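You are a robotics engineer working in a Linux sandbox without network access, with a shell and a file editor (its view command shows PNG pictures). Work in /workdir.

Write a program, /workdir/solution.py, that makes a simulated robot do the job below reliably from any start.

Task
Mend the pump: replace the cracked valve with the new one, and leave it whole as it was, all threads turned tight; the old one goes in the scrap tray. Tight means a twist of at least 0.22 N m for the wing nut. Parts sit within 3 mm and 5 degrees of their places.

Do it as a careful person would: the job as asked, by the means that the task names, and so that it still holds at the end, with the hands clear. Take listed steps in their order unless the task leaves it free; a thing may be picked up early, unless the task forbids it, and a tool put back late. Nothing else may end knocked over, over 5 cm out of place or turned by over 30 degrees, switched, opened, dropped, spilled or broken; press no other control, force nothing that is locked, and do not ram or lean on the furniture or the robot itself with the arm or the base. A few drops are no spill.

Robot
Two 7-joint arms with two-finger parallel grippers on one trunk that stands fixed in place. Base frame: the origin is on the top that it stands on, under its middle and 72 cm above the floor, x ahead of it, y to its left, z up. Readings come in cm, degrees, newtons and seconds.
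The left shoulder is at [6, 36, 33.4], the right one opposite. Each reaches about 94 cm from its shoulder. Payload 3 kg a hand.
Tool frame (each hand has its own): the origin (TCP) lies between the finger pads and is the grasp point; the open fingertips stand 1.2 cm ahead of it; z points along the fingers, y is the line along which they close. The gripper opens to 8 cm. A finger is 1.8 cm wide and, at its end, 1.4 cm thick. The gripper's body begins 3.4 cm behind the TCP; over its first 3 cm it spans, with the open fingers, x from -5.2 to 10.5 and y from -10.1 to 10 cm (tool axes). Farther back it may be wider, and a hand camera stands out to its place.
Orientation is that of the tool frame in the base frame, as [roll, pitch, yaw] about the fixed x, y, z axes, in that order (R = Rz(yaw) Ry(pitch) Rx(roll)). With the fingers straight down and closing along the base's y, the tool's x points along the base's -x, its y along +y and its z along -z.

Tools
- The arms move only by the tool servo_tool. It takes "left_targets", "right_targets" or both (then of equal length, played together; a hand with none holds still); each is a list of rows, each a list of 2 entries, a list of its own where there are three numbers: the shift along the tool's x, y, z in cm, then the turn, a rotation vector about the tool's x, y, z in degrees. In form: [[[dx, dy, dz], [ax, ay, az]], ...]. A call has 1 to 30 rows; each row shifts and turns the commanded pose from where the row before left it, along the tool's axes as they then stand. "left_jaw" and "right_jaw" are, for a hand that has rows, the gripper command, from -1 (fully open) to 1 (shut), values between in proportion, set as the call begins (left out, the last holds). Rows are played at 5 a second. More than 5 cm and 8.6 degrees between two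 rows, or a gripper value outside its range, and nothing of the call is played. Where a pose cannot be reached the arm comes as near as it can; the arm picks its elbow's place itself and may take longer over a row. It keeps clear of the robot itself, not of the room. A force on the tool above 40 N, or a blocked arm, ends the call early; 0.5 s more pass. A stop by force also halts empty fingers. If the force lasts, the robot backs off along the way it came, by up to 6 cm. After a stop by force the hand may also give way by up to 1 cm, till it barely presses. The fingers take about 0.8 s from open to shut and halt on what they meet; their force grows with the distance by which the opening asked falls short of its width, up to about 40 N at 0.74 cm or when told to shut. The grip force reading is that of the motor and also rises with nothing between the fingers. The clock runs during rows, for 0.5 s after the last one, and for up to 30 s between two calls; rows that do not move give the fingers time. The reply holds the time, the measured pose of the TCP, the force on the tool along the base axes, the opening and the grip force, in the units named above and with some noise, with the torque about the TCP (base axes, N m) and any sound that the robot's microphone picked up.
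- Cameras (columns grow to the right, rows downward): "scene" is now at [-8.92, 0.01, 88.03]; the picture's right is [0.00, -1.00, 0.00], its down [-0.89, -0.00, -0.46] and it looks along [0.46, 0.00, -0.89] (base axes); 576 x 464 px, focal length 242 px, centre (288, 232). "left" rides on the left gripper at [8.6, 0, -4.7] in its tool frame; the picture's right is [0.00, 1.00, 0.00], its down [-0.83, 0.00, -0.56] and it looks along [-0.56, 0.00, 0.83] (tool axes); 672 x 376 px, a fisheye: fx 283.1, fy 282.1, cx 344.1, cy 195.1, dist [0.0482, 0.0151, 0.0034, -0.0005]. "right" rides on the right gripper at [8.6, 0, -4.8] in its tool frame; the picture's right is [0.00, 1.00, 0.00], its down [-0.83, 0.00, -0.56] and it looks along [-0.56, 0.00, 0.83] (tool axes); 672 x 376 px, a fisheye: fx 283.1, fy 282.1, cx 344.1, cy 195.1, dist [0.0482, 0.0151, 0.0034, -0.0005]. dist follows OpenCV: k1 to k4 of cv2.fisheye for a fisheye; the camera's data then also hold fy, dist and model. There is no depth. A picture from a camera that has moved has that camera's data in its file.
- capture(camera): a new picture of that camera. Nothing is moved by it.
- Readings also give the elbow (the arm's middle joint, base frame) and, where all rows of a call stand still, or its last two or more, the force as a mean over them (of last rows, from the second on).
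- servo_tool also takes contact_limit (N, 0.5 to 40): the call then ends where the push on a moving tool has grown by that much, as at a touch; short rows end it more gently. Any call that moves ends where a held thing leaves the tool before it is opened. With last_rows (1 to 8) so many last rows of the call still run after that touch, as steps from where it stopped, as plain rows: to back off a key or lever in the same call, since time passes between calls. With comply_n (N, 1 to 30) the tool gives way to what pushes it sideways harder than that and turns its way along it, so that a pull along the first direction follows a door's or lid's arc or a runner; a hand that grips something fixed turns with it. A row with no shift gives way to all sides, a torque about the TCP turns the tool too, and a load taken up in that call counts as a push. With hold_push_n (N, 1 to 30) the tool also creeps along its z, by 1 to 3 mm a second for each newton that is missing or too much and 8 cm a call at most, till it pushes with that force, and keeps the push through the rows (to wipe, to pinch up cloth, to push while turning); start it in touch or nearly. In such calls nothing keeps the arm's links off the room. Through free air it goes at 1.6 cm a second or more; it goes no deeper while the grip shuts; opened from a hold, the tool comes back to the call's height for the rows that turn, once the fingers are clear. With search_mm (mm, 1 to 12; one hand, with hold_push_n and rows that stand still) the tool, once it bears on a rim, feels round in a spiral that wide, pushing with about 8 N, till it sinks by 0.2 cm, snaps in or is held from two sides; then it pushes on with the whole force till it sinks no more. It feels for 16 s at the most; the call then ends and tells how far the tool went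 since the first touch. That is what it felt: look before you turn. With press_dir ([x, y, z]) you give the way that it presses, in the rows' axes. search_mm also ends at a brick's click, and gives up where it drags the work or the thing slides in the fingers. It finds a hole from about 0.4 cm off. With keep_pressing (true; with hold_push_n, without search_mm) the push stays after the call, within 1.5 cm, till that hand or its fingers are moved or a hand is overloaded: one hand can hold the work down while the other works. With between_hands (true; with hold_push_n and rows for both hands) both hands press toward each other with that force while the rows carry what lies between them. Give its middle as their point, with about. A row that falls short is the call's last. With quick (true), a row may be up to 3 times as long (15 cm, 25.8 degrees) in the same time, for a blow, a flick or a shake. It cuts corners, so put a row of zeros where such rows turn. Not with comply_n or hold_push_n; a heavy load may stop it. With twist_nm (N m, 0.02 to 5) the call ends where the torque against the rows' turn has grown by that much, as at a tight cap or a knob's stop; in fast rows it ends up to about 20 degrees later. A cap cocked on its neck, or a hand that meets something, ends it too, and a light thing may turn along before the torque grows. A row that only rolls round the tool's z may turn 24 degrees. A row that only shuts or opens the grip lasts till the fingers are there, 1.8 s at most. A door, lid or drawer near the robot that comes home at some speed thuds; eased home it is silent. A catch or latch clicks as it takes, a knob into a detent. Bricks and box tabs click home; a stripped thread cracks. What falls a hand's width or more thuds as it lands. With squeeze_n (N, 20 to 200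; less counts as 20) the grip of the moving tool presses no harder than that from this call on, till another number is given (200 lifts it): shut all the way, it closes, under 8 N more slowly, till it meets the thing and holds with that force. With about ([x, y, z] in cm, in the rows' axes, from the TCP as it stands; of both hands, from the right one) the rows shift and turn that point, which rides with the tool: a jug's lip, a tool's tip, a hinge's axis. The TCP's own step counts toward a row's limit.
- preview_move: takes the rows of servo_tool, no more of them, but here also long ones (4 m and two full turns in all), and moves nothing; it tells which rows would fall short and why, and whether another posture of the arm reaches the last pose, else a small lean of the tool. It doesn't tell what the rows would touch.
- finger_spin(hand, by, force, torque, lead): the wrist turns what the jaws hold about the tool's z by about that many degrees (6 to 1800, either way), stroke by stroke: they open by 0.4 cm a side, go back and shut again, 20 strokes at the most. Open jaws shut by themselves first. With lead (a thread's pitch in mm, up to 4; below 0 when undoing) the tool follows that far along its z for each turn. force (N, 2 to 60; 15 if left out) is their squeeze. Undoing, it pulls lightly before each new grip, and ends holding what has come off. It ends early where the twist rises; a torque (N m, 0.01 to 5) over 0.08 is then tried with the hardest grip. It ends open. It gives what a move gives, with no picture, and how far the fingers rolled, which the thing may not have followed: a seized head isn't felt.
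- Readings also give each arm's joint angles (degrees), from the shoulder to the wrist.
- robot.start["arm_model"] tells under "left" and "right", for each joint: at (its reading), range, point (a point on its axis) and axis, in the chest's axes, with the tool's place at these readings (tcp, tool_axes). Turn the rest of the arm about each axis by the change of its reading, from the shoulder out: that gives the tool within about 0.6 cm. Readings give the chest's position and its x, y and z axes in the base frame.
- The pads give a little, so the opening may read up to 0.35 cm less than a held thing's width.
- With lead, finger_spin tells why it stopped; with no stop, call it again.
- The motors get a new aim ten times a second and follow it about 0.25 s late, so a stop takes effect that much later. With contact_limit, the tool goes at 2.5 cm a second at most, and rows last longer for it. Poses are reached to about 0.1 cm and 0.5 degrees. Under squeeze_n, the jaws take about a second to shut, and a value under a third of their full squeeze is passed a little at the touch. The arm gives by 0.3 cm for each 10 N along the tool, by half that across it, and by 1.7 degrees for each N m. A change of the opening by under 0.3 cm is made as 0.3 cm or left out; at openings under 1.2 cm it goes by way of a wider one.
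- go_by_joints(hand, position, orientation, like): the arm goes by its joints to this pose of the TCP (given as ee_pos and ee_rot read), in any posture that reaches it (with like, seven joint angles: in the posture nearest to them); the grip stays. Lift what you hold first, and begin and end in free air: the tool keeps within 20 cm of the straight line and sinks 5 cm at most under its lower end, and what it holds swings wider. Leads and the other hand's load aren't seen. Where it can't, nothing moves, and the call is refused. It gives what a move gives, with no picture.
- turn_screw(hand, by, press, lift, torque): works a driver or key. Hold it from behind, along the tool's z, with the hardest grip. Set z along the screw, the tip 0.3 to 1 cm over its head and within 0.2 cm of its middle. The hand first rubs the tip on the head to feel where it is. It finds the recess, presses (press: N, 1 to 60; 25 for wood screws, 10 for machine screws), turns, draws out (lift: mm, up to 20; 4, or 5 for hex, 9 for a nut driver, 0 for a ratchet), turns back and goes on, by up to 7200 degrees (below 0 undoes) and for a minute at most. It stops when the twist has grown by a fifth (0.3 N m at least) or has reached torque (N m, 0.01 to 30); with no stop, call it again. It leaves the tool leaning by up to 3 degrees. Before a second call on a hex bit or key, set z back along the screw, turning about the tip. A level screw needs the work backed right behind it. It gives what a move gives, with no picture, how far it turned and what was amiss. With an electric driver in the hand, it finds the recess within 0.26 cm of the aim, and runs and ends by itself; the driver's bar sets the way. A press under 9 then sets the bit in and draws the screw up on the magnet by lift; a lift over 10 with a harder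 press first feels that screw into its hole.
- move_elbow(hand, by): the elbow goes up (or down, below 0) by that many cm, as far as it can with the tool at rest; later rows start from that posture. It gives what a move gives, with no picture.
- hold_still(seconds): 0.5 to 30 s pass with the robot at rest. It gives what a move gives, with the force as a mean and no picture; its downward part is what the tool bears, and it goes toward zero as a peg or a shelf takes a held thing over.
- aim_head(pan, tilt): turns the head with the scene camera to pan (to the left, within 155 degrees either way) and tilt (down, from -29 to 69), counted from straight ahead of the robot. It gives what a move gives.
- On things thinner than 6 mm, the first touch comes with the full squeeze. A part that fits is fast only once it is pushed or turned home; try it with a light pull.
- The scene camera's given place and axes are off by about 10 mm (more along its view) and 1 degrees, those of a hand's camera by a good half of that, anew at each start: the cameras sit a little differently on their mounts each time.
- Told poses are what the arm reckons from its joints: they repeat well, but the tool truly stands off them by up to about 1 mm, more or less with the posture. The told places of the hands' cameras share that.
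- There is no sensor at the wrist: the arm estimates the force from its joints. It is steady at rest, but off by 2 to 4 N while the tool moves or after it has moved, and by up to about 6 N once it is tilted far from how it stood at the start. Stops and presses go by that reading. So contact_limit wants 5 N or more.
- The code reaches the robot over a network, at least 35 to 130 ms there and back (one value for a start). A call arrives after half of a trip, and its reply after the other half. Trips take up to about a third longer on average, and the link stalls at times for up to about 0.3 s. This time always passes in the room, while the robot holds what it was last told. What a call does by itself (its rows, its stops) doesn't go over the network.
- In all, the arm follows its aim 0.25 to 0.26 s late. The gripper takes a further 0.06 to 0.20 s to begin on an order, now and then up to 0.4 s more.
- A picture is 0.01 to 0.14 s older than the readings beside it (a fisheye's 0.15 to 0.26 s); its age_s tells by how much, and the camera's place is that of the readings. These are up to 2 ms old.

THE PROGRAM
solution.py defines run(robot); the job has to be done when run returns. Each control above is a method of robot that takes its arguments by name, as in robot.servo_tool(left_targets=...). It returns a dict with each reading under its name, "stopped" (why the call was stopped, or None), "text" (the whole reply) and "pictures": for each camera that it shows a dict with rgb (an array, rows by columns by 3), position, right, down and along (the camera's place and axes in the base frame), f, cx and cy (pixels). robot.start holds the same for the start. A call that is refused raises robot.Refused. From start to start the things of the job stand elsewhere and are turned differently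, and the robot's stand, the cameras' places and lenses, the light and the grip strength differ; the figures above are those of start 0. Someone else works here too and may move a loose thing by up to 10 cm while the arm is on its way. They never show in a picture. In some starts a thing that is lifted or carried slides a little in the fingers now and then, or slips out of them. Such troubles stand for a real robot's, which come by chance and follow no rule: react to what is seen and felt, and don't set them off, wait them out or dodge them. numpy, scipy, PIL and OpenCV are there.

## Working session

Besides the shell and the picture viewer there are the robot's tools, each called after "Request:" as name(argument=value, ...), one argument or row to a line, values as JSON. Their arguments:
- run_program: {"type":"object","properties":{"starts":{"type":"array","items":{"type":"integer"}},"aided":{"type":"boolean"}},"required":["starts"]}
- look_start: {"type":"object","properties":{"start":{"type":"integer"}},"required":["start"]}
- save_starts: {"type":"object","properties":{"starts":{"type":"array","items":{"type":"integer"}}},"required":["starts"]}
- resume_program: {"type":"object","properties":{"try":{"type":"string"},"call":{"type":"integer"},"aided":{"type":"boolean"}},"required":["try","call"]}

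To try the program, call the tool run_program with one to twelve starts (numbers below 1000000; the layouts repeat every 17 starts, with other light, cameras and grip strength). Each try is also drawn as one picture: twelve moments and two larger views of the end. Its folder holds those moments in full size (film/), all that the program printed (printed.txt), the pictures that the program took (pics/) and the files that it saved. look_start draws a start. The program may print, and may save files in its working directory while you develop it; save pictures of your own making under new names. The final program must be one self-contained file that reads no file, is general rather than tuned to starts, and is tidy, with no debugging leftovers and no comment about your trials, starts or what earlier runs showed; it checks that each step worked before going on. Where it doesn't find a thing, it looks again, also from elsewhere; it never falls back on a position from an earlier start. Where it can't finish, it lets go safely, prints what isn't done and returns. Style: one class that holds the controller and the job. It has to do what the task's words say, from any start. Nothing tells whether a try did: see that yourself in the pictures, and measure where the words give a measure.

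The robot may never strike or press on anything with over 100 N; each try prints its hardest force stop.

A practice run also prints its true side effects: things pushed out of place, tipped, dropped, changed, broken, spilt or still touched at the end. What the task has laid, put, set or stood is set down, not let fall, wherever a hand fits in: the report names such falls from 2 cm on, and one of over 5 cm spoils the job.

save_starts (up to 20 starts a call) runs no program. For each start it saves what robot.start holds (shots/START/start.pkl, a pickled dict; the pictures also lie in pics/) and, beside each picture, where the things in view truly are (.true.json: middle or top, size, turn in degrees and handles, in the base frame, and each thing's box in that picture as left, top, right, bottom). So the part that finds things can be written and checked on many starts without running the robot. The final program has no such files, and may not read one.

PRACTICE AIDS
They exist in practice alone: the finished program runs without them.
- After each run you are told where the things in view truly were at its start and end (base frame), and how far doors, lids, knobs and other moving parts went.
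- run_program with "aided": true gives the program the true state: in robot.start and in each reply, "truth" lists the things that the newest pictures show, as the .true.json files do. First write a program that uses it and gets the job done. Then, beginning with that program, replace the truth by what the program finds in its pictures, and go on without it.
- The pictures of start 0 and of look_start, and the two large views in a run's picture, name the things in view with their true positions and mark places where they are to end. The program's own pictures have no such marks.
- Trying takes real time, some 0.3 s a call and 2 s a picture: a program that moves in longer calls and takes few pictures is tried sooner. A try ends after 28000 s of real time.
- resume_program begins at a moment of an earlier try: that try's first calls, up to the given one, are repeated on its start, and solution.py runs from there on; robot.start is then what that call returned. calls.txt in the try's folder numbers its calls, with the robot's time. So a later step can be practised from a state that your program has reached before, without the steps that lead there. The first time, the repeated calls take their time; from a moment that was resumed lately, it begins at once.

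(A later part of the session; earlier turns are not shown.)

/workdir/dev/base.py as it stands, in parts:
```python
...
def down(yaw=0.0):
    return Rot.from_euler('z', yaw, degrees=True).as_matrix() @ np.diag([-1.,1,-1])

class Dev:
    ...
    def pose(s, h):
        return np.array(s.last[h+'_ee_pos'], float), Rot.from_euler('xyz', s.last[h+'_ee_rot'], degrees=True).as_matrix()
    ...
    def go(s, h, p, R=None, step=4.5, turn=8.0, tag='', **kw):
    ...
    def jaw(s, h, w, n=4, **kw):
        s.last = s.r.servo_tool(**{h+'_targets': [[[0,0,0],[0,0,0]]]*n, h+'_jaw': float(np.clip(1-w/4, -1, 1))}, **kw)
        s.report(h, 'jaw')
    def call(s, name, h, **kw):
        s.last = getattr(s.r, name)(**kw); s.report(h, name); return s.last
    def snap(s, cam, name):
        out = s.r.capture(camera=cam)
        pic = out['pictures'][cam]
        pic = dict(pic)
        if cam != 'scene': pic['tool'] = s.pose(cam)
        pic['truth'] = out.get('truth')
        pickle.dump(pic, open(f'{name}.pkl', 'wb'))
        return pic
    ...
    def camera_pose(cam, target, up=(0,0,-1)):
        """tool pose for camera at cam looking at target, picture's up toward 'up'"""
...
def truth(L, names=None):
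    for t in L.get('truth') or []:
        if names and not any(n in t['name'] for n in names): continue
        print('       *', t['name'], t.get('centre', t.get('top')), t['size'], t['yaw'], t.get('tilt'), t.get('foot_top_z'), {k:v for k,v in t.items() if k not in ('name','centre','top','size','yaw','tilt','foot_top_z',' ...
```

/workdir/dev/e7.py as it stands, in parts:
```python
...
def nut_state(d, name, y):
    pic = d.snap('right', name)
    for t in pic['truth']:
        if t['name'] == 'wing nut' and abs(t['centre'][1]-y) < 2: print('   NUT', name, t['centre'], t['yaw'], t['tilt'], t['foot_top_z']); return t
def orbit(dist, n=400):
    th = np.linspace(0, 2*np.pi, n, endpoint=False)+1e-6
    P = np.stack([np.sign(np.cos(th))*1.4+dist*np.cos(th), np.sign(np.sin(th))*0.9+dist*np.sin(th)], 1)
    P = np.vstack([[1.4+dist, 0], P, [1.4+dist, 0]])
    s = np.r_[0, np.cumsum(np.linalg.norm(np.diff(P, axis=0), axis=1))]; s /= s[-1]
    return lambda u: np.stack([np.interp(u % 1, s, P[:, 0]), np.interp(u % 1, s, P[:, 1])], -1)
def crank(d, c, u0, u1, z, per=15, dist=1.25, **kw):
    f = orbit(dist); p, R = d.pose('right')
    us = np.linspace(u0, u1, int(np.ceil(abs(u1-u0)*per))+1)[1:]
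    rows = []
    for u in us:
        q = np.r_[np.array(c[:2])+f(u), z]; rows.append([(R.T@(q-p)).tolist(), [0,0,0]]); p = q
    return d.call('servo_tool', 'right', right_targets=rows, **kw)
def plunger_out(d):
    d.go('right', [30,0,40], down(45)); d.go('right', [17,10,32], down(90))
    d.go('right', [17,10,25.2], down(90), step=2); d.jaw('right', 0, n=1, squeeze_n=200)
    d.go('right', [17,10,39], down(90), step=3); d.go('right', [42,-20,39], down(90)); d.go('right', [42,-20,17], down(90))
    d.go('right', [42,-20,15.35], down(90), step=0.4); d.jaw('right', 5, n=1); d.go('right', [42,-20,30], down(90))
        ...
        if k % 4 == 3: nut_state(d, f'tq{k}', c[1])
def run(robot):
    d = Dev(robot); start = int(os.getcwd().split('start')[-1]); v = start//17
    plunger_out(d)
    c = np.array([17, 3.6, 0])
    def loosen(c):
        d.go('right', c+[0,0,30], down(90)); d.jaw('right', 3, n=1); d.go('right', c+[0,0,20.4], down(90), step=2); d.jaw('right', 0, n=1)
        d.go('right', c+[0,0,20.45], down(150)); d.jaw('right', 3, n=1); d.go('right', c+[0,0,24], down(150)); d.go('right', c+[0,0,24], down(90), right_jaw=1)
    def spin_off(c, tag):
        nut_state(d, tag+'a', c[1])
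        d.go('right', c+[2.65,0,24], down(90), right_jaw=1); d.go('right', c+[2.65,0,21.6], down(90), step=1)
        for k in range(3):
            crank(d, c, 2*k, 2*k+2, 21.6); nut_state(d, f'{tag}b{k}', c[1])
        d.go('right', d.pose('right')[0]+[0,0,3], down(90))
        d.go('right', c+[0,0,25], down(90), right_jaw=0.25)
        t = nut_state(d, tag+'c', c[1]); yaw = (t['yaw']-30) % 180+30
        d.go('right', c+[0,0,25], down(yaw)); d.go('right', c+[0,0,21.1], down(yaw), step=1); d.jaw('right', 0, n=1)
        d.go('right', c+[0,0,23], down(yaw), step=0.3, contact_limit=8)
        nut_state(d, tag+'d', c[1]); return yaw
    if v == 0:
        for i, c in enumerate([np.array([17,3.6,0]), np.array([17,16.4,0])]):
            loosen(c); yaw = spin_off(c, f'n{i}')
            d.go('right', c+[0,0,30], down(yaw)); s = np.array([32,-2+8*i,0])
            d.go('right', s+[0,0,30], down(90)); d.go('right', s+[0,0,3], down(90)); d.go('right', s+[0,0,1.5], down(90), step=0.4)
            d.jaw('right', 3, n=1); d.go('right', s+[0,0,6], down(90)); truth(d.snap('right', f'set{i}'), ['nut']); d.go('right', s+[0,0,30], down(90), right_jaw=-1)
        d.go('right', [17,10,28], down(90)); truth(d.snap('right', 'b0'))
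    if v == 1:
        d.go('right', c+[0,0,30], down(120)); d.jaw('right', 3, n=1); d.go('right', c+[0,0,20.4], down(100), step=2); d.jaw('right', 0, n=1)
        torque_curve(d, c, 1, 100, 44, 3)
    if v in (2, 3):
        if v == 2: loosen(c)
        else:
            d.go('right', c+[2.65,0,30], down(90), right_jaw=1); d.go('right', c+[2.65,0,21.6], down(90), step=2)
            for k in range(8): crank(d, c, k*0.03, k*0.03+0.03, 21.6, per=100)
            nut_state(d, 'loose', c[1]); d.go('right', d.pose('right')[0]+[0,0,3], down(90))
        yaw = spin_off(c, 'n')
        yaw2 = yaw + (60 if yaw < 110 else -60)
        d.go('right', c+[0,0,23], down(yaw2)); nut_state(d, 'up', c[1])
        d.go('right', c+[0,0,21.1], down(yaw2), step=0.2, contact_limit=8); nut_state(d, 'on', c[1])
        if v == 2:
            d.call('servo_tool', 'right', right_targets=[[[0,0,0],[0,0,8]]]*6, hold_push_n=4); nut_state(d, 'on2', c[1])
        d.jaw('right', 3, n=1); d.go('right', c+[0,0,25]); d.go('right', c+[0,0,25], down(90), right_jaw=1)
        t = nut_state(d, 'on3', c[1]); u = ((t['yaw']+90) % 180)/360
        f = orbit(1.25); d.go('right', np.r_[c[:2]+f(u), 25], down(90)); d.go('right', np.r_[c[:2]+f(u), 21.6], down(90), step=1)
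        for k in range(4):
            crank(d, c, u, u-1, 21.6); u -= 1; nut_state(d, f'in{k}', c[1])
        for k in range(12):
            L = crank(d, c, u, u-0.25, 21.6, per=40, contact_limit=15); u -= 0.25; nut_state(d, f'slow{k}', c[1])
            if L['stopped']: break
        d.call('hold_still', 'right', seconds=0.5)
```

Request:
run_program(
  starts=[0,17,34,51],
  aided=true,
)

```text
start 0: the program ran to its end; ended at 115 s after 78 calls; force stops 8, the hardest at 53 N; side effects: none; picture: runs/009_start0/film.png
truly, at the start (base frame, cm): new valve middle [11.8, -11.1, 1.1], turned -87.0 degrees; pump barrel middle [13.9, 10.0, 12.6], turned -90.0 degrees; pump plunger middle [17.0, 10.0, 17.9], turned -90.0 degrees; wing nut middle [17.0, 16.4, 20.1], turned -90.0 degrees; wing nut middle [17.0, 3.6, 20.1], turned -90.0 degrees; scrap top [21.5, -23.0, 0.4], turned -92.0 degrees; leaflet middle [47.8, 32.5, 13.3], turned -83.0 degrees
truly, at the end (base frame, cm): new valve middle [11.8, -11.1, 1.1], turned -87.0 degrees; pump barrel middle [13.9, 10.0, 12.6], turned -90.0 degrees; pump plunger middle [42.1, -20.0, 8.1], turned -90.0 degrees; wing nut middle [17.0, 16.4, 20.6], turned -133.0 degrees; wing nut middle [17.0, 3.6, 20.6], turned -119.0 degrees; scrap top [21.5, -23.0, 0.4], turned -92.0 degrees; leaflet middle [47.8, 32.5, 13.3], turned -83.0 degrees; scrap tray middle [21.5, -23.0, 1.1], turned -92.0 degrees
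9.3, 27.8, 15.5, 135.7, -22.9, 18.7, -15.4] stopped None pics []
     TEXT: ["right joints allow a turn about the tool's z of: [190.0, -220.0]", 'stops so far: 8, the hardest at 53 N']
 right t 108.5 pos [32.02, 6.01, 1.47] rot [-179.9, 0.1, -90.3] F [-0.9, -1.7, 0.7] T [0.21, -0.12, 0.07] w 0.0 gf 31.2 q [40.7, 30.2, 13.7, 134.8, -24.1, 17.0, -13.9] stopped None pics []
     TEXT: ["right joints allow a turn about the tool's z of: [190.0, -220.0]", 'stops so far: 8, the hardest at 53 N']
jaw right t 109.9 pos [32.02, 6.01, 1.49] rot [-179.9, 0.1, -90.3] F [-0.8, -1.4, 0.6] T [0.2, -0.13, 0.1] w 3.0 gf 0.0 q [40.7, 30.2, 13.7, 134.8, -24.1, 16.9, -13.9] stopped None pics []
     TEXT: ["right joints allow a turn about the tool's z of: [190.0, -220.0]", 'stops so far: 8, the hardest at 53 N']
 right t 110.9 pos [31.98, 6.02, 6.02] rot [-179.9, 0.1, -89.8] F [-0.2, -0.9, 0.0] T [0.04, -0.01, 0.02] w 3.0 gf 0.1 q [36.6, 23.1, 18.9, 137.1, -19.9, 21.9, -17.6] stopped None pics []
     TEXT: ["right joints allow a turn about the tool's z of: [190.0, -220.0]", 'stops so far: 8, the hardest at 53 N']
       * wing nut [17.0, 16.4, 20.6] [3.8, 1.6, 2.4] -133.0 0 [19.4, 21.8] {}
       * wing nut [17.0, 3.6, 20.6] [3.8, 1.6, 2.4] -119.0 0 [19.4, 21.8] {}
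 right t 113.0 pos [32.06, 6.04, 30.0] rot [180.0, 0.1, -89.8] F [-1.7, -1.2, -1.0] T [0.11, -0.24, 0.05] w 7.97 gf 0.1 q [29.2, -7.9, 28.4, 131.6, 4.7, 55.3, -35.5] stopped None pics []
     TEXT: ["right joints allow a turn about the tool's z of: [150.0, -170.0]", 'stops so far: 8, the hardest at 53 N']
 right t 114.6 pos [16.97, 10.08, 28.05] rot [179.9, -0.5, -89.9] F [-0.6, -1.8, -0.3] T [0.24, -0.17, 0.23] w 7.97 gf 0.1 q [37.5, -11.1, 38.3, 136.5, 8.5, 53.1, -19.9] stopped None pics []
     TEXT: ["right joints allow a turn about the tool's z of: [160.0, -190.0]", 'stops so far: 8, the hardest at 53 N']
       * new valve [11.8, -11.1, 1.1] [5.0, 5.0, 2.1] -87.0 0 [0.0, 2.1] {}
       * pump barrel [13.9, 10.0, 12.6] [15.8, 12.3, 14.5] -90.0 0 [5.4, 19.9] {}
       * pump plunger [42.1, -20.0, 8.1] [7.2, 6.0, 16.1] -90.0 0 [0.0, 16.1] {}
       * wing nut [17.0, 16.4, 20.6] [3.8, 1.6, 2.4] -133.0 0 [19.4, 21.8] {}
       * wing nut [17.0, 3.6, 20.6] [3.8, 1.6, 2.4] -119.0 0 [19.4, 21.8] {}
       * scrap [21.5, -23.0, 0.4] [11.4, 9.4] -92.0 None None {}
       * leaflet [47.8, 32.5, 13.3] [42.0, 19.3, 26.5] -83.0 0 [0.0, 26.5] {}
       * scrap tray [21.5, -23.0, 1.1] [12.0, 10.0, 2.2] -92.0 0 [0.0, 2.2] {}

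start 17: the program ran to its end; ended at 76 s after 69 calls; force stops 0; side effects: gp body is still touched; gp nut is still touched; picture: runs/009_start17/film.png
truly, at the start (base frame, cm): new valve middle [11.8, -11.1, 1.1], turned -87.0 degrees; pump barrel middle [13.9, 10.0, 12.6], turned -90.0 degrees; pump plunger middle [17.0, 10.0, 17.9], turned -90.0 degrees; wing nut middle [17.0, 16.4, 20.1], turned -90.0 degrees; wing nut middle [17.0, 3.6, 20.1], turned -90.0 degrees; scrap top [21.5, -23.0, 0.4], turned -92.0 degrees; leaflet middle [47.8, 32.5, 13.3], turned -83.0 degrees
truly, at the end (base frame, cm): new valve middle [11.8, -11.1, 1.1], turned -87.0 degrees; pump barrel middle [14.0, 10.1, 12.6], turned -90.0 degrees; pump plunger middle [41.9, -20.0, 8.1], turned -90.0 degrees; wing nut middle [17.0, 16.4, 20.1], turned -90.0 degrees; wing nut middle [17.0, 3.6, 20.1], turned -90.0 degrees; cracked valve middle [17.0, 10.1, 6.0], turned -90.0 degrees; scrap top [21.5, -23.0, 0.4], turned -92.0 degrees; scrap tray middle [21.5, -23.0, 1.1], turned -92.0 degrees; leaflet middle [47.8, 32.5, 13.3], turned -83.0 degrees
3.2, 0.1] 2.79 None []
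   NUT tq23 [17.0, 3.6, 20.1] -91.0 0 [18.9, 21.3]
TQ 24 -148.2 [-0.14, -0.97, 3.71] [2.3, 4.9, 0.1] 2.93 None []
TQ 25 -149.3 [-0.04, -0.98, 4.84] [6.2, 4.6, -1.7] 2.97 None []
TQ 26 -152.2 [0.06, -0.5, 4.88] [3.7, 1.7, 0.4] 3.17 None []
TQ 27 -154.5 [0.07, -0.05, 5.18] [4.7, -3.9, 0.5] 3.32 None []
   NUT tq27 [17.0, 3.6, 20.1] -91.0 0 [18.9, 21.3]
TQ 28 -155.6 [0.04, -0.04, 12.03] [13.2, -8.5, 0.3] 3.34 None []
TQ 29 -155.8 [0.14, -0.05, 12.04] [11.9, -8.4, 0.1] 3.39 None []
TQ 30 -156.0 [0.1, -0.07, 12.08] [11.4, -8.8, 0.5] 3.41 None []
TQ 31 -153.5 [-0.15, 0.1, 1.74] [2.4, 0.1, -0.5] 3.26 stopped in row 3 (right hand): the arm was blocked; the commanded pose is now the measured one ['stops so far: 1', 'stopped in row 3 (right hand): the arm was blocked; the commanded pose is now the measured one']
   NUT tq31 [17.0, 3.6, 20.1] -90.0 0 [18.9, 21.3]
TQ 32 -153.8 [-0.09, 0.11, 3.03] [3.7, -0.2, -0.5] 3.26 None ['stops so far: 1']
TQ 33 -154.1 [-0.06, 0.07, 4.42] [5.2, -1.8, -0.6] 3.28 None ['stops so far: 1']
TQ 34 -154.9 [-0.03, 0.11, 10.2] [10.9, -7.4, -0.7] 3.3 None ['stops so far: 1']
TQ 35 -155.3 [0.01, 0.21, 12.0] [12.9, -9.8, -1.3] 3.3 None ['stops so far: 1']
   NUT tq35 [17.0, 3.6, 20.1] -92.0 0 [18.9, 21.3]
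TQ 36 -155.5 [-0.01, 0.2, 12.01] [12.6, -9.2, -1.2] 3.34 None ['stops so far: 1']
TQ 37 -152.6 [-0.26, -0.01, 1.27] [0.3, -1.1, 0.8] 3.21 stopped in row 3 (right hand): the arm was blocked (hand on something outside); the commanded pose is now the measured one ['stops so far: 2', 'stopped in row 3 (right hand): the arm was blocked (hand on something outside); the commanded pose is now the measured one']
TQ 38 -153.5 [-0.21, 0.01, 3.05] [1.4, -2.2, 1.4] 3.23 None ['stops so far: 2']
TQ 39 -153.8 [-0.17, 0.03, 4.54] [3.2, -3.9, 2.1] 3.23 None ['stops so far: 2']
   NUT tq39 [17.0, 3.6, 20.1] -91.0 0 [18.9, 21.3]
TQ 40 -154.6 [-0.07, 0.17, 8.99] [7.7, -8.3, 3.2] 3.26 None ['stops so far: 2']
TQ 41 -155.2 [-0.07, 0.27, 12.08] [11.4, -11.5, 4.3] 3.3 None ['stops so far: 2']
TQ 42 -155.3 [-0.02, 0.29, 12.08] [11.0, -11.6, 4.6] 3.3 None ['stops so far: 2']
TQ 43 -152.8 [-0.1, -0.05, 1.36] [-0.1, -2.0, 1.1] 3.21 stopped in row 3 (right hand): the arm was blocked (hand on something outside); the commanded pose is now the measured one ['stops so far: 3', 'stopped in row 3 (right hand): the arm was blocked (hand on something outside); the commanded pose is now the measured one']
   NUT tq43 [17.0, 3.6, 20.1] -90.0 0 [18.9, 21.3]

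start 34: the program ran to its end; ended at 83 s after 58 calls; force stops 1, the hardest at 40 N; side effects: none; picture: runs/009_start34/film.png
truly, at the start (base frame, cm): new valve middle [11.8, -11.1, 1.1], turned -87.0 degrees; pump barrel middle [13.9, 10.0, 12.6], turned -90.0 degrees; pump plunger middle [17.0, 10.0, 17.9], turned -90.0 degrees; wing nut middle [17.0, 16.4, 20.1], turned -90.0 degrees; wing nut middle [17.0, 3.6, 20.1], turned -90.0 degrees; scrap top [21.5, -23.0, 0.4], turned -92.0 degrees; leaflet middle [47.8, 32.5, 13.3], turned -83.0 degrees
truly, at the end (base frame, cm): new valve middle [11.8, -11.1, 1.1], turned -87.0 degrees; pump barrel middle [13.9, 10.0, 12.6], turned -90.0 degrees; pump plunger middle [42.1, -20.1, 8.1], turned -90.0 degrees; wing nut middle [17.0, 16.4, 20.1], turned -90.0 degrees; wing nut middle [17.0, 3.6, 20.1], turned -86.0 degrees; scrap top [21.5, -23.0, 0.4], turned -92.0 degrees; scrap tray middle [21.5, -23.0, 1.1], turned -92.0 degrees; leaflet middle [47.8, 32.5, 13.3], turned -83.0 degrees
 turn about the tool's z of: [160.0, -200.0]", 'stops so far: 1, the hardest at 40 N']
servo_tool right t 68.2 pos [14.42, 3.94, 21.61] rot [180.0, 0.0, -90.1] F [-0.1, -2.8, -0.1] T [-0.02, -0.09, -0.04] w 0.0 gf 28.0 q [48.5, -15.3, 30.7, 152.4, 11.8, 41.5, -20.5] stopped None pics []
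     TEXT: ["right joints allow a turn about the tool's z of: [160.0, -200.0]", 'stops so far: 1, the hardest at 40 N']
   NUT in0 [17.0, 3.6, 20.5] -51.0 0 [19.3, 21.7]
servo_tool right t 71.9 pos [14.34, 4.15, 21.61] rot [180.0, 0.0, -90.1] F [1.3, 0.1, -2.5] T [0.08, 0.03, -0.11] w 0.0 gf 27.9 q [48.0, -15.1, 31.3, 152.1, 11.8, 41.5, -20.4] stopped None pics []
     TEXT: ["right joints allow a turn about the tool's z of: [160.0, -200.0]", 'stops so far: 1, the hardest at 40 N']
   NUT in1 [17.0, 3.6, 20.4] -53.0 0 [19.2, 21.6]
servo_tool right t 75.6 pos [14.37, 3.97, 21.58] rot [180.0, 0.0, -90.1] F [-1.9, -1.5, -0.9] T [0.28, -0.12, -0.13] w 0.0 gf 28.2 q [47.7, -15.4, 31.6, 152.4, 12.1, 41.5, -20.7] stopped None pics []
     TEXT: ["right joints allow a turn about the tool's z of: [160.0, -200.0]", 'stops so far: 1, the hardest at 40 N']
   NUT in2 [17.0, 3.6, 20.2] -50.0 0 [19.0, 21.4]
servo_tool right t 79.3 pos [14.35, 3.99, 21.57] rot [180.0, -0.1, -90.1] F [0.2, -1.7, 0.3] T [0.12, 0.02, -0.14] w 0.0 gf 27.9 q [47.3, -15.4, 32.1, 152.3, 12.3, 41.5, -20.8] stopped None pics []
     TEXT: ["right joints allow a turn about the tool's z of: [160.0, -200.0]", 'stops so far: 1, the hardest at 40 N']
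   NUT in3 [17.0, 3.6, 20.1] -50.0 0 [18.9, 21.3]
servo_tool right t 81.5 pos [15.3, 5.69, 21.64] rot [179.9, 0.1, -90.2] F [1.8, 0.8, -0.6] T [-0.21, 0.35, 0.07] w 0.0 gf 28.2 q [45.7, -12.0, 32.4, 149.1, 9.8, 41.4, -19.7] stopped stopped in row 8 (right hand): the force on the tool changed by as much as was asked; the commanded pose now lies on the row's line, as far along as the tool got pics []
     TEXT: ["right joints allow a turn about the tool's z of: [160.0, -190.0]", 'stops so far: 1, the hardest at 40 N', "stopped in row 8 (right hand): the force on the tool changed by as much as was asked; the commanded pose now lies on the row's line, as far along as the tool got"]
   NUT slow0 [17.0, 3.6, 20.1] -86.0 0 [18.9, 21.3]
hold_still right t 82.7 pos [15.31, 5.76, 21.64] rot [180.0, 0.0, -90.1] F [0.9, 0.5, -0.3] T [-0.16, 0.23, 0.05] w 0.0 gf 28.0 q [45.7, -11.8, 32.4, 149.0, 9.6, 41.4, -19.6] stopped None pics []
     TEXT: ['stops so far: 1, the hardest at 40 N']

start 51: the program ran to its end; ended at 80 s after 60 calls; force stops 1, the hardest at 40 N; side effects: gp nut is still touched; picture: runs/009_start51/film.png
truly, at the start (base frame, cm): new valve middle [11.8, -11.1, 1.1], turned -87.0 degrees; pump barrel middle [13.9, 10.0, 12.6], turned -90.0 degrees; pump plunger middle [17.0, 10.0, 17.9], turned -90.0 degrees; wing nut middle [17.0, 16.4, 20.1], turned -90.0 degrees; wing nut middle [17.0, 3.6, 20.1], turned -90.0 degrees; scrap top [21.5, -23.0, 0.4], turned -92.0 degrees; leaflet middle [47.8, 32.5, 13.3], turned -83.0 degrees
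truly, at the end (base frame, cm): new valve middle [11.8, -11.1, 1.1], turned -87.0 degrees; pump barrel middle [13.9, 10.0, 12.6], turned -90.0 degrees; pump plunger middle [41.9, -19.9, 8.1], turned -90.0 degrees; wing nut middle [17.0, 16.4, 20.1], turned -90.0 degrees; wing nut middle [17.0, 3.6, 20.1], turned -83.0 degrees; scrap top [21.5, -23.0, 0.4], turned -92.0 degrees; scrap tray middle [21.5, -23.0, 1.1], turned -92.0 degrees; leaflet middle [47.8, 32.5, 13.3], turned -83.0 degrees
llow a turn about the tool's z of: [170.0, -190.0]", 'stops so far: 1, the hardest at 40 N']
servo_tool right t 65.8 pos [19.68, 4.14, 21.53] rot [179.9, 0.1, -90.2] F [-0.4, 3.4, -1.7] T [-0.04, -0.2, 0.11] w 0.0 gf 25.6 q [47.0, -11.6, 24.8, 149.8, 7.5, 41.0, -24.2] stopped None pics []
     TEXT: ["right joints allow a turn about the tool's z of: [170.0, -190.0]", 'stops so far: 1, the hardest at 40 N']
   NUT in0 [17.0, 3.6, 20.5] -23.0 0 [19.3, 21.7]
servo_tool right t 69.4 pos [19.64, 4.08, 21.65] rot [179.9, 0.1, -90.2] F [-2.1, 3.9, 0.3] T [-0.15, -0.14, 0.12] w 0.0 gf 25.1 q [46.5, -11.9, 25.3, 149.9, 7.9, 41.1, -24.4] stopped None pics []
     TEXT: ["right joints allow a turn about the tool's z of: [170.0, -190.0]", 'stops so far: 1, the hardest at 40 N']
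   NUT in1 [17.0, 3.6, 20.4] -25.0 0 [19.2, 21.6]
servo_tool right t 73.0 pos [19.62, 4.09, 21.59] rot [179.9, 0.1, -90.2] F [-1.1, 3.6, 0.8] T [-0.32, 0.03, -0.05] w 0.0 gf 24.6 q [46.0, -11.9, 25.8, 149.9, 8.0, 41.0, -24.5] stopped None pics []
     TEXT: ["right joints allow a turn about the tool's z of: [170.0, -190.0]", 'stops so far: 1, the hardest at 40 N']
   NUT in2 [17.0, 3.6, 20.2] -26.0 0 [19.0, 21.4]
servo_tool right t 76.5 pos [19.63, 4.06, 21.6] rot [179.9, 0.1, -90.2] F [-2.0, 3.8, 0.2] T [-0.15, -0.04, 0.26] w 0.0 gf 24.9 q [45.5, -12.0, 26.3, 150.0, 8.2, 41.0, -24.7] stopped None pics []
     TEXT: ["right joints allow a turn about the tool's z of: [170.0, -190.0]", 'stops so far: 1, the hardest at 40 N']
   NUT in3 [17.0, 3.6, 20.1] -27.0 0 [18.9, 21.3]
servo_tool right t 79.1 pos [18.72, 1.45, 21.6] rot [-179.7, 0.2, -90.4] F [0.1, -0.2, 0.1] T [-0.12, 0.09, 0.19] w 0.0 gf 24.7 q [46.9, -17.2, 25.6, 154.9, 11.0, 41.0, -26.3] stopped stopped in row 10 (right hand): the force on the tool changed by as much as was asked; the commanded pose now lies on the row's line, as far along as the tool got pics []
     TEXT: ["right joints allow a turn about the tool's z of: [180.0, -190.0]", 'stops so far: 1, the hardest at 40 N', "stopped in row 10 (right hand): the force on the tool changed by as much as was asked; the commanded pose now lies on the row's line, as far along as the tool got"]
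   NUT slow0 [17.0, 3.6, 20.1] -83.0 0 [18.9, 21.3]
hold_still right t 80.2 pos [18.72, 1.37, 21.62] rot [179.8, 0.3, -89.9] F [0.1, 1.3, 0.1] T [-0.14, 0.1, 0.17] w 0.0 gf 24.8 q [47.1, -17.3, 25.2, 154.9, 11.5, 41.1, -27.4] stopped None pics []
     TEXT: ['stops so far: 1, the hardest at 40 N']
```

```bash
cd /workdir; cat > dev/short.sh <<'EOF'
#!/bin/bash
grep -v 'TEXT: \["right joints' $1 | sed 's/ q \[[^]]*\]//; s/ pics \[\]//; s/ stopped None//; s/ right t / /; s/servo_tool/st/; s/, /,/g' | cut -c1-${2:-170}
EOF
chmod +x dev/short.sh; grep -E "TQ|NUT" runs/009_start17/printed.txt | cut -c1-150
```

```text
TQ 0 -82.8 [-0.14, 0.03, 0.13] [-0.2, 0.0, 0.5] 1.54 None []
TQ 1 -85.8 [-0.05, 0.05, 0.06] [0.4, 0.8, -0.1] 1.52 None []
TQ 2 -88.6 [-0.05, -0.1, 0.15] [-0.6, 1.4, 0.2] 1.5 None []
TQ 3 -91.5 [0.01, -0.12, 0.37] [-1.4, 0.0, 0.7] 1.5 None []
   NUT tq3 [17.0, 3.6, 20.1] -90.0 0 [18.9, 21.3]
TQ 4 -94.0 [0.06, -0.11, 0.41] [-1.1, -0.2, 0.3] 1.52 None []
TQ 5 -97.2 [-0.02, -0.08, 0.41] [-0.8, 0.3, 0.6] 1.54 None []
TQ 6 -100.2 [0.07, -0.05, 0.35] [0.7, 0.2, 0.4] 1.56 None []
TQ 7 -103.4 [0.0, -0.06, 0.39] [3.0, -0.7, 1.5] 1.58 None []
   NUT tq7 [17.0, 3.6, 20.1] -90.0 0 [18.9, 21.3]
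TQ 8 -106.5 [-0.11, -0.05, 0.33] [1.7, 0.3, 0.3] 1.58 None []
TQ 9 -109.5 [-0.26, -0.28, 0.35] [-1.3, 0.7, 0.7] 1.58 None []
TQ 10 -112.5 [-0.08, -0.06, 0.32] [0.1, 0.0, 0.3] 1.61 None []
TQ 11 -115.4 [-0.08, -0.15, 0.33] [3.2, 0.4, -0.6] 1.61 None []
   NUT tq11 [17.0, 3.6, 20.1] -90.0 0 [18.9, 21.3]
TQ 12 -118.8 [-0.15, -0.17, 0.17] [-0.7, 2.6, -0.3] 1.58 None []
TQ 13 -121.8 [-0.31, -0.13, 0.11] [-2.0, 2.0, 1.1] 1.58 None []
TQ 14 -123.9 [-0.31, -0.09, 0.56] [-1.7, 2.3, 1.0] 1.58 None []
TQ 15 -125.6 [-0.4, -0.14, 1.36] [-0.4, 1.1, 1.1] 1.61 None []
   NUT tq15 [17.0, 3.6, 20.1] -90.0 0 [18.9, 21.3]
TQ 16 -127.9 [-0.4, 0.02, 1.81] [0.3, 3.9, 1.5] 1.72 None []
TQ 17 -130.4 [-0.33, -0.15, 1.81] [0.3, 3.2, 2.5] 1.85 None []
TQ 18 -133.4 [-0.15, -0.2, 2.07] [-0.5, -0.8, 4.2] 2.02 None []
TQ 19 -135.9 [-0.14, -0.21, 2.31] [-0.4, 4.0, 1.9] 2.18 None []
   NUT tq19 [17.0, 3.6, 20.1] -90.0 0 [18.9, 21.3]
TQ 20 -138.4 [-0.03, -0.3, 2.63] [-0.9, 1.4, 2.2] 2.35 None []
TQ 21 -140.8 [-0.06, -0.14, 2.95] [-0.6, -2.2, 3.7] 2.53 None []
TQ 22 -143.4 [0.04, -0.54, 3.13] [3.5, 1.6, 0.9] 2.66 None []
TQ 23 -145.5 [0.07, -0.87, 3.89] [2.8, 3.2, 0.1] 2.79 None []
   NUT tq23 [17.0, 3.6, 20.1] -91.0 0 [18.9, 21.3]
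TQ 24 -148.2 [-0.14, -0.97, 3.71] [2.3, 4.9, 0.1] 2.93 None []
TQ 25 -149.3 [-0.04, -0.98, 4.84] [6.2, 4.6, -1.7] 2.97 None []
TQ 26 -152.2 [0.06, -0.5, 4.88] [3.7, 1.7, 0.4] 3.17 None []
TQ 27 -154.5 [0.07, -0.05, 5.18] [4.7, -3.9, 0.5] 3.32 None []
   NUT tq27 [17.0, 3.6, 20.1] -91.0 0 [18.9, 21.3]
TQ 28 -155.6 [0.04, -0.04, 12.03] [13.2, -8.5, 0.3] 3.34 None []
TQ 29 -155.8 [0.14, -0.05, 12.04] [11.9, -8.4, 0.1] 3.39 None []
TQ 30 -156.0 [0.1, -0.07, 12.08] [11.4, -8.8, 0.5] 3.41 None []
TQ 31 -153.5 [-0.15, 0.1, 1.74] [2.4, 0.1, -0.5] 3.26 stopped in row 3 (right hand): the arm was blocked; the commanded pose is now the measured one [
   NUT tq31 [17.0, 3.6, 20.1] -90.0 0 [18.9, 21.3]
TQ 32 -153.8 [-0.09, 0.11, 3.03] [3.7, -0.2, -0.5] 3.26 None ['stops so far: 1']
TQ 33 -154.1 [-0.06, 0.07, 4.42] [5.2, -1.8, -0.6] 3.28 None ['stops so far: 1']
TQ 34 -154.9 [-0.03, 0.11, 10.2] [10.9, -7.4, -0.7] 3.3 None ['stops so far: 1']
TQ 35 -155.3 [0.01, 0.21, 12.0] [12.9, -9.8, -1.3] 3.3 None ['stops so far: 1']
   NUT tq35 [17.0, 3.6, 20.1] -92.0 0 [18.9, 21.3]
TQ 36 -155.5 [-0.01, 0.2, 12.01] [12.6, -9.2, -1.2] 3.34 None ['stops so far: 1']
TQ 37 -152.6 [-0.26, -0.01, 1.27] [0.3, -1.1, 0.8] 3.21 stopped in row 3 (right hand): the arm was blocked (hand on something outside); the commanded 
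TQ 38 -153.5 [-0.21, 0.01, 3.05] [1.4, -2.2, 1.4] 3.23 None ['stops so far: 2']
TQ 39 -153.8 [-0.17, 0.03, 4.54] [3.2, -3.9, 2.1] 3.23 None ['stops so far: 2']
   NUT tq39 [17.0, 3.6, 20.1] -91.0 0 [18.9, 21.3]
TQ 40 -154.6 [-0.07, 0.17, 8.99] [7.7, -8.3, 3.2] 3.26 None ['stops so far: 2']
TQ 41 -155.2 [-0.07, 0.27, 12.08] [11.4, -11.5, 4.3] 3.3 None ['stops so far: 2']
TQ 42 -155.3 [-0.02, 0.29, 12.08] [11.0, -11.6, 4.6] 3.3 None ['stops so far: 2']
TQ 43 -152.8 [-0.1, -0.05, 1.36] [-0.1, -2.0, 1.1] 3.21 stopped in row 3 (right hand): the arm was blocked (hand on something outside); the commanded 
   NUT tq43 [17.0, 3.6, 20.1] -90.0 0 [18.9, 21.3]
```

```bash
cd /workdir; cat > dev/short.sh <<'EOF'
#!/bin/bash
grep -v 'TEXT: \["right joints' $1 | grep -v "TEXT: \['stops so" | sed 's/ q \[[^]]*\]//; s/ pics \[\]//; s/ stopped None//; s/ right t / /; s/servo_tool/st/; s/, /,/g; s/stopped stopped in/!/; s/(right hand)//' | cut -c1-${2:-170}
EOF
dev/short.sh runs/009_start51/printed.txt 165 | sed -n 11,52p; echo; dev/short.sh runs/009_start0/printed.txt 175 | sed -n 13,36p
```

```text
 18.5 pos [19.79,3.65,30.1] rot [179.8,-0.1,-90.0] F [0.0,-1.0,0.2] T [0.11,-0.02,0.07] w 0.0 gf 25.0
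 20.0 pos [19.63,3.65,21.63] rot [179.8,0.0,-90.0] F [0.0,0.5,1.4] T [-0.1,0.02,0.12] w 0.0 gf 25.5
st 21.2 pos [19.69,4.11,21.6] rot [179.7,0.0,-90.0] F [-0.2,-0.6,1.1] T [0.01,-0.01,0.05] w 0.0 gf 24.9
st 22.3 pos [19.65,4.61,21.58] rot [179.7,0.0,-90.0] F [-0.3,-0.9,1.8] T [0.04,0.03,0.12] w 0.0 gf 25.2
st 23.5 pos [19.53,5.1,21.61] rot [179.7,0.0,-90.0] F [0.1,-1.5,0.9] T [0.12,0.12,-0.02] w 0.0 gf 25.0
st 24.6 pos [19.13,5.51,21.6] rot [179.7,0.0,-90.0] F [0.4,-0.6,0.7] T [0.1,0.22,0.08] w 0.0 gf 25.2
st 25.8 pos [18.71,5.67,21.59] rot [179.7,0.0,-90.0] F [0.9,-0.1,0.4] T [-0.08,0.12,0.2] w 0.0 gf 24.5
st 26.9 pos [18.46,5.78,21.58] rot [179.9,0.0,-90.0] F [9.4,-1.9,-0.3] T [-0.09,0.03,0.21] w 0.0 gf 24.6
st 28.0 pos [18.15,5.76,21.59] rot [-179.5,0.2,-90.1] F [23.0,0.1,-2.7] T [-0.14,0.04,0.22] w 0.0 gf 24.6
st 29.2 pos [16.42,5.78,21.62] rot [-180.0,0.1,-90.1] F [0.6,-0.2,0.9] T [-0.06,0.23,0.06] w 0.0 gf 24.9
   NUT loose [17.0,3.6,20.1] -34.0 0 [18.9,21.3]
 30.0 pos [16.41,5.78,24.65] rot [-180.0,0.2,-90.1] F [-0.2,0.5,-0.4] T [0.04,0.05,0.06] w 0.0 gf 25.2
   NUT na [17.0,3.6,20.1] -32.0 0 [18.9,21.3]
 30.8 pos [19.69,3.59,24.04] rot [179.9,0.2,-90.1] F [-1.8,0.1,0.8] T [-0.14,-0.09,-0.02] w 0.0 gf 25.1
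 31.9 pos [19.68,3.58,22.52] rot [179.7,-0.4,-89.8] F [-3.8,-8.8,25.4] T [-0.24,0.28,0.4] w 0.0 gf 25.0
st 32.7 pos [19.76,3.8,22.53] rot [179.4,-0.7,-89.6] F [-0.5,-0.8,4.3] T [0.06,0.0,0.26] w 0.0 gf 0.0 ! row 2 : the force on the tool passed its limit at 40 N (the r
   NUT nb0 [17.0,3.6,20.1] -25.0 0 [18.9,21.3]
st 39.3 pos [19.66,3.55,21.55] rot [179.5,-0.7,-89.6] F [-0.2,-3.1,1.3] T [0.13,0.14,-0.05] w 0.0 gf 0.0
   NUT nb1 [17.0,3.6,20.3] -141.0 0 [19.1,21.5]
st 45.9 pos [19.68,3.63,21.66] rot [179.6,-0.6,-89.7] F [-0.7,-1.6,-0.4] T [0.0,-0.03,-0.05] w 0.0 gf 0.0
   NUT nb2 [17.0,3.6,20.6] -138.0 0 [19.4,21.8]
 46.7 pos [19.65,3.61,24.59] rot [-179.9,0.2,-90.2] F [-1.4,0.4,0.1] T [-0.05,0.03,0.17] w 0.0 gf 0.1
 47.9 pos [16.95,3.57,25.0] rot [-180.0,0.0,-89.8] F [1.5,0.4,-0.5] T [0.03,0.29,-0.14] w 2.99 gf 0.1
   NUT nc [17.0,3.6,20.6] -137.0 0 [19.4,21.8]
 49.7 pos [17.09,3.64,25.02] rot [180.0,0.0,-137.3] F [-0.2,-0.4,0.5] T [0.11,0.15,-0.01] w 2.99 gf 0.0
 51.1 pos [16.94,3.62,21.11] rot [-180.0,-0.1,-136.6] F [-1.5,0.3,0.6] T [-0.1,-0.01,0.13] w 2.99 gf 0.0
jaw 52.2 pos [16.95,3.61,21.12] rot [-180.0,-0.1,-136.6] F [-0.8,-0.4,0.7] T [-0.14,-0.02,0.12] w 1.5 gf 32.4
 53.2 pos [16.95,3.61,21.13] rot [-180.0,-0.1,-136.6] F [-1.3,0.1,0.5] T [-0.15,-0.01,0.11] w 1.5 gf 31.8 ! row 2 : the force on the tool changed by as much as was a
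   NUT nd [17.0,3.6,20.6] -137.0 0 [19.4,21.8]
 55.4 pos [16.96,3.53,22.32] rot [179.9,-0.2,-77.0] F [-3.4,1.7,-17.7] T [0.22,0.03,-0.02] w 0.26 gf 32.3
   NUT up [17.0,3.6,20.6] -81.0 0 [19.4,21.8]
 57.1 pos [16.97,3.53,22.33] rot [-179.9,0.0,-76.9] F [-1.1,-1.0,-0.8] T [0.05,0.03,0.02] w 0.26 gf 32.0 ! row 6 : the force on the tool changed by as much as was as
   NUT on [17.0,3.6,20.6] -80.0 0 [19.4,21.8]
jaw 58.3 pos [17.09,3.62,22.33] rot [-179.9,0.0,-77.4] F [-0.9,-0.2,0.1] T [-0.03,-0.06,0.09] w 2.97 gf 0.0
 59.1 pos [16.95,3.6,25.07] rot [-179.9,0.1,-77.4] F [-0.8,-0.2,-0.4] T [-0.11,-0.08,-0.04] w 2.97 gf 0.1
 60.0 pos [16.94,3.6,24.91] rot [-179.9,0.0,-89.8] F [-0.7,-0.1,0.1] T [0.02,0.05,0.07] w 0.0 gf 24.8
   NUT on3 [17.0,3.6,20.6] -80.0 0 [19.4,21.8]
 60.9 pos [19.8,4.11,25.0] rot [-180.0,0.0,-89.9] F [-2.1,-1.2,0.4] T [0.15,-0.05,-0.02] w 0.0 gf 25.1
 62.2 pos [19.56,4.04,21.63] rot [-180.0,0.0,-90.1] F [0.2,-0.2,1.3] T [-0.06,-0.11,0.13] w 0.0 gf 25.1
st 65.8 pos [19.68,4.14,21.53] rot [179.9,0.1,-90.2] F [-0.4,3.4,-1.7] T [-0.04,-0.2,0.11] w 0.0 gf 25.6
   NUT in0 [17.0,3.6,20.5] -23.0 0 [19.3,21.7]
st 69.4 pos [19.64,4.08,21.65] rot [179.9,0.1,-90.2] F [-2.1,3.9,0.3] T [-0.15,-0.14,0.12] w 0.0 gf 25.1

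 24.1 pos [17.03,3.61,20.39] rot [179.9,0.0,-90.1] F [-2.0,-0.2,1.3] T [0.1,-0.21,0.1] w 3.02 gf 0.0
jaw 25.3 pos [16.98,3.6,20.39] rot [-179.7,0.0,-90.1] F [-3.6,-1.0,1.6] T [0.17,-0.05,0.06] w 1.5 gf 40.2
 27.6 pos [16.98,3.59,20.42] rot [179.9,0.3,-29.7] F [-4.5,-4.8,1.3] T [0.07,-0.06,0.1] w 1.51 gf 40.1
jaw 29.1 pos [16.98,3.59,20.42] rot [179.9,0.3,-29.6] F [-0.2,-0.8,1.5] T [0.0,-0.04,0.13] w 3.01 gf 0.0
 29.9 pos [17.01,3.58,24.13] rot [-179.7,-0.1,-30.1] F [-1.0,-1.5,0.6] T [0.18,-0.12,0.09] w 3.01 gf 0.1
 32.2 pos [17.06,3.67,23.96] rot [-179.9,-0.1,-90.2] F [-2.3,-1.4,2.0] T [0.09,-0.25,0.06] w 0.0 gf 30.7
   NUT n0a [17.0,3.6,20.1] -32.0 0 [18.9,21.3]
 33.1 pos [19.68,3.59,24.0] rot [179.6,-0.2,-89.9] F [-2.9,-1.2,0.5] T [0.05,-0.25,0.06] w 0.0 gf 30.5
 34.3 pos [19.7,3.66,22.5] rot [-180.0,0.2,-89.7] F [-0.7,-9.9,26.0] T [-0.09,0.31,0.31] w 0.0 gf 29.8
st 35.2 pos [19.86,3.99,22.48] rot [179.9,0.1,-89.4] F [-2.2,-2.1,1.7] T [0.18,-0.18,0.22] w 0.0 gf 0.1 ! row 2 : the force on the tool passed its limit at 53 N (the readings 
   NUT n0b0 [17.0,3.6,20.1] -46.0 0 [18.9,21.3]
st 42.8 pos [19.57,3.58,21.72] rot [-180.0,0.2,-89.5] F [-0.7,-1.3,-0.5] T [0.14,0.0,0.21] w 0.0 gf 0.1
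   NUT n0b1 [17.0,3.6,20.3] -135.0 0 [19.1,21.5]
st 49.5 pos [19.61,3.52,21.54] rot [179.9,0.0,-89.4] F [-1.6,-2.7,1.3] T [0.19,-0.21,0.03] w 0.0 gf 0.3
   NUT n0b2 [17.0,3.6,20.6] -138.0 0 [19.4,21.8]
 50.5 pos [19.65,3.53,24.58] rot [-180.0,0.2,-90.0] F [-1.9,0.0,1.0] T [0.01,-0.24,0.18] w 0.0 gf 0.1
 51.8 pos [17.01,3.63,24.98] rot [179.9,0.2,-90.0] F [-1.7,0.0,1.7] T [0.02,-0.13,0.15] w 3.0 gf 0.1
   NUT n0c [17.0,3.6,20.6] -137.0 0 [19.4,21.8]
 53.8 pos [16.94,3.64,25.01] rot [-179.7,-0.1,-137.3] F [-2.2,-1.3,-0.9] T [0.09,-0.25,0.13] w 3.0 gf 0.1
 55.2 pos [17.01,3.56,21.11] rot [180.0,0.1,-137.0] F [-1.6,-1.7,1.9] T [0.12,-0.16,0.11] w 3.0 gf 0.1
jaw 56.4 pos [16.97,3.6,21.09] rot [180.0,0.1,-137.0] F [-1.9,-0.4,1.7] T [0.13,-0.05,0.12] w 1.48 gf 39.1
 57.6 pos [16.97,3.6,21.09] rot [180.0,0.1,-137.0] F [-1.3,-1.3,1.7] T [0.09,-0.08,0.13] w 1.48 gf 40.0 ! row 2 : the force on the tool changed by as much as was asked; the co
   NUT n0d [17.0,3.6,20.6] -137.0 0 [19.4,21.8]
 58.7 pos [17.02,3.6,21.88] rot [-180.0,0.1,-136.9] F [0.0,-3.6,9.8] T [0.04,-0.02,0.08] w 0.29 gf 40.4 ! row 2 : the force on the tool passed its limit at 40 N (the readings 
```

```bash
cd /workdir
python3 - <<'EOF'
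s=open('/workdir/dev/e7.py').read()
head=s[:s.index('def run(robot):')]
body='''
def run(robot):
    d = Dev(robot); start = int(os.getcwd().split('start')[-1]); v = start//17
    plunger_out(d)
    c = np.array([17, 3.6, 0])
    def spin_off(c, tag):
        d.go('right', c+[2.65,0,30], down(90), right_jaw=1); d.go('right', c+[2.65,0,21.6], down(90), step=2)
        crank(d, c, 0, 0.3, 21.6, per=40)
        for k in range(3): crank(d, c, 2*k+0.3, 2*k+2.3, 21.6)
        d.go('right', d.pose('right')[0]+[0,0,3], down(90))
        d.go('right', c+[0,0,25], down(90), right_jaw=0.25)
        t = nut_state(d, tag+'c', c[1]); yaw = (t['yaw']-30) % 180+30
        d.go('right', c+[0,0,25], down(yaw)); d.go('right', c+[0,0,21.1], down(yaw), step=1); d.jaw('right', 0, n=1)
        nut_state(d, tag+'g', c[1])
        d.go('right', c+[0,0,23], down(yaw), step=0.3, contact_limit=8)
        nut_state(d, tag+'d', c[1]); return yaw
    def look(name, cam, tgt):
        p, R = d.camera_pose(np.array(cam, float), tgt); d.go('right', p, R); truth(d.snap('right', name), ['barrel', 'valve', 'nut'])
    if v == 0:
        for i, c in enumerate([np.array([17,3.6,0]), np.array([17,16.4,0])]):
            yaw = spin_off(c, f'n{i}')
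            d.go('right', c+[0,0,30], down(yaw)); s = np.array([32,-2+8*i,0])
            d.go('right', s+[0,0,30], down(90)); d.go('right', s+[0,0,3], down(90)); d.go('right', s+[0,0,1.5], down(90), step=0.4)
            d.jaw('right', 3, n=1); d.snap('right', f'set{i}a'); d.go('right', s+[0,0,5], down(90)); truth(d.snap('right', f'set{i}'), ['nut'])
            if i == 0:
                d.go('right', s+[0,0,6], down(10)); d.go('right', s+[0,0,1.8], down(10), right_jaw=-1); d.snap('right', 'nside0')
                d.go('right', s+[-2,0,2.0], down(10)); d.snap('right', 'nside1'); d.go('right', s+[0,0,8], down(10))
            d.go('right', s+[0,0,30], down(90), right_jaw=-1)
        d.go('right', [17,10,28], down(90)); d.snap('right', 'b0')
        d.go('right', [17,10,24], down(132)); d.snap('right', 'b1')
        d.go('right', [17,10,18.3], down(132), step=1.5); d.snap('right', 'b2'); d.jaw('right', 0, n=1)
        d.snap('right', 'b3')
        d.go('right', [17,10,21.3], down(132), step=0.4); truth(d.snap('right', 'b4'), ['barrel', 'valve'])
        d.go('right', [17,10,36], down(132), step=2); truth(d.snap('right', 'b5'), ['barrel', 'valve'])
        d.go('right', [48,0,36], down(132)); d.go('right', [48,0,14.5], down(132)); d.go('right', [48,0,12.95], down(132), step=0.4); d.jaw('right', 8, n=1)
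        d.go('right', [48,0,22], down(132), step=2); truth(d.snap('right', 'b6'), ['barrel'])
        d.go('right', [48,0,30], down(90)); d.go('right', [17,10,30], down(90)); d.snap('right', 's0')
        d.go('right', [17,10,25], down(128)); d.snap('right', 's1')
        d.go('right', [17,10,14], down(128), step=2, right_jaw=0); d.snap('right', 's2')
        d.go('right', [17,10,7.1], down(128), step=1.5); d.snap('right', 's3'); d.jaw('right', 0, n=1); d.snap('right', 's4')
        d.go('right', [17,10,11], down(128), step=1); truth(d.snap('right', 's5'), ['valve'])
        d.go('right', [17,10,28], down(128), step=3)
        d.go('right', [28,-10,28], down(128));  d.go('right', [28,-10,4], down(128)); d.go('right', [28,-10,2.1], down(128), step=0.4); d.jaw('right', 5, n=1)
        d.go('right', [28,-10,6], down(128)); truth(d.snap('right', 's6'), ['valve']); d.go('right', [28,-10,28], down(128))
        d.go('right', [17,10,28], down(128)); d.snap('right', 's7'); d.go('right', [17,10,10], down(128), step=2); d.snap('right', 's8')
        d.go('right', [17,10,30], down(128), step=3)
    else:
        yaw = spin_off(c, 'n')
        yaw2 = yaw + (70 if yaw < 110 else -70)
        d.go('right', c+[0,0,23], down(yaw2)); nut_state(d, 'up', c[1])
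        off = np.array([0.15, 0.0, 0]) if v == 3 else 0
        d.go('right', c+off+[0,0,21.1], down(yaw2), step=0.2, contact_limit=10); nut_state(d, 'on', c[1])
        if v == 2:
            d.call('servo_tool', 'right', right_targets=[[[0,0,0],[0,0,8]]]*6, hold_push_n=4); nut_state(d, 'on2', c[1])
        d.jaw('right', 3, n=1); d.go('right', c+[0,0,25]); d.go('right', c+[0,0,25], down(90), right_jaw=1)
        t = nut_state(d, 'on3', c[1]); u = ((t['yaw']+90) % 180)/360
        f = orbit(1.25); d.go('right', np.r_[c[:2]+f(u), 25], down(90)); d.go('right', np.r_[c[:2]+f(u), 21.6], down(90), step=1)
        for k in range(4):
            crank(d, c, u, u-1, 21.6); u -= 1; nut_state(d, f'in{k}', c[1])
        for k in range(6):
            L = crank(d, c, u, u-0.5, 21.6, per=40, contact_limit=15); u -= 0.5; nut_state(d, f'slow{k}', c[1])
            if L['stopped']: break
        p = d.pose('right')[0]; r = p[:2]-c[:2]; 
        g = f(u+0.25)
        t = np.array([np.sign(r[1]), 0, 0.])
        for k in range(8):
            d.call('servo_tool', 'right', right_targets=[[(d.pose('right')[1].T@t*0.1).tolist(), [0,0,0]]]+[[[0,0,0],[0,0,0]]]*2); nut_state(d, f'push{k}', c[1])
    print('.'+' '*1500+'.')
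'''
open('/workdir/dev/e8.py','w').write(head+body)
EOF
cat dev/base.py dev/e8.py > solution.py
```

```text
(no output)
```

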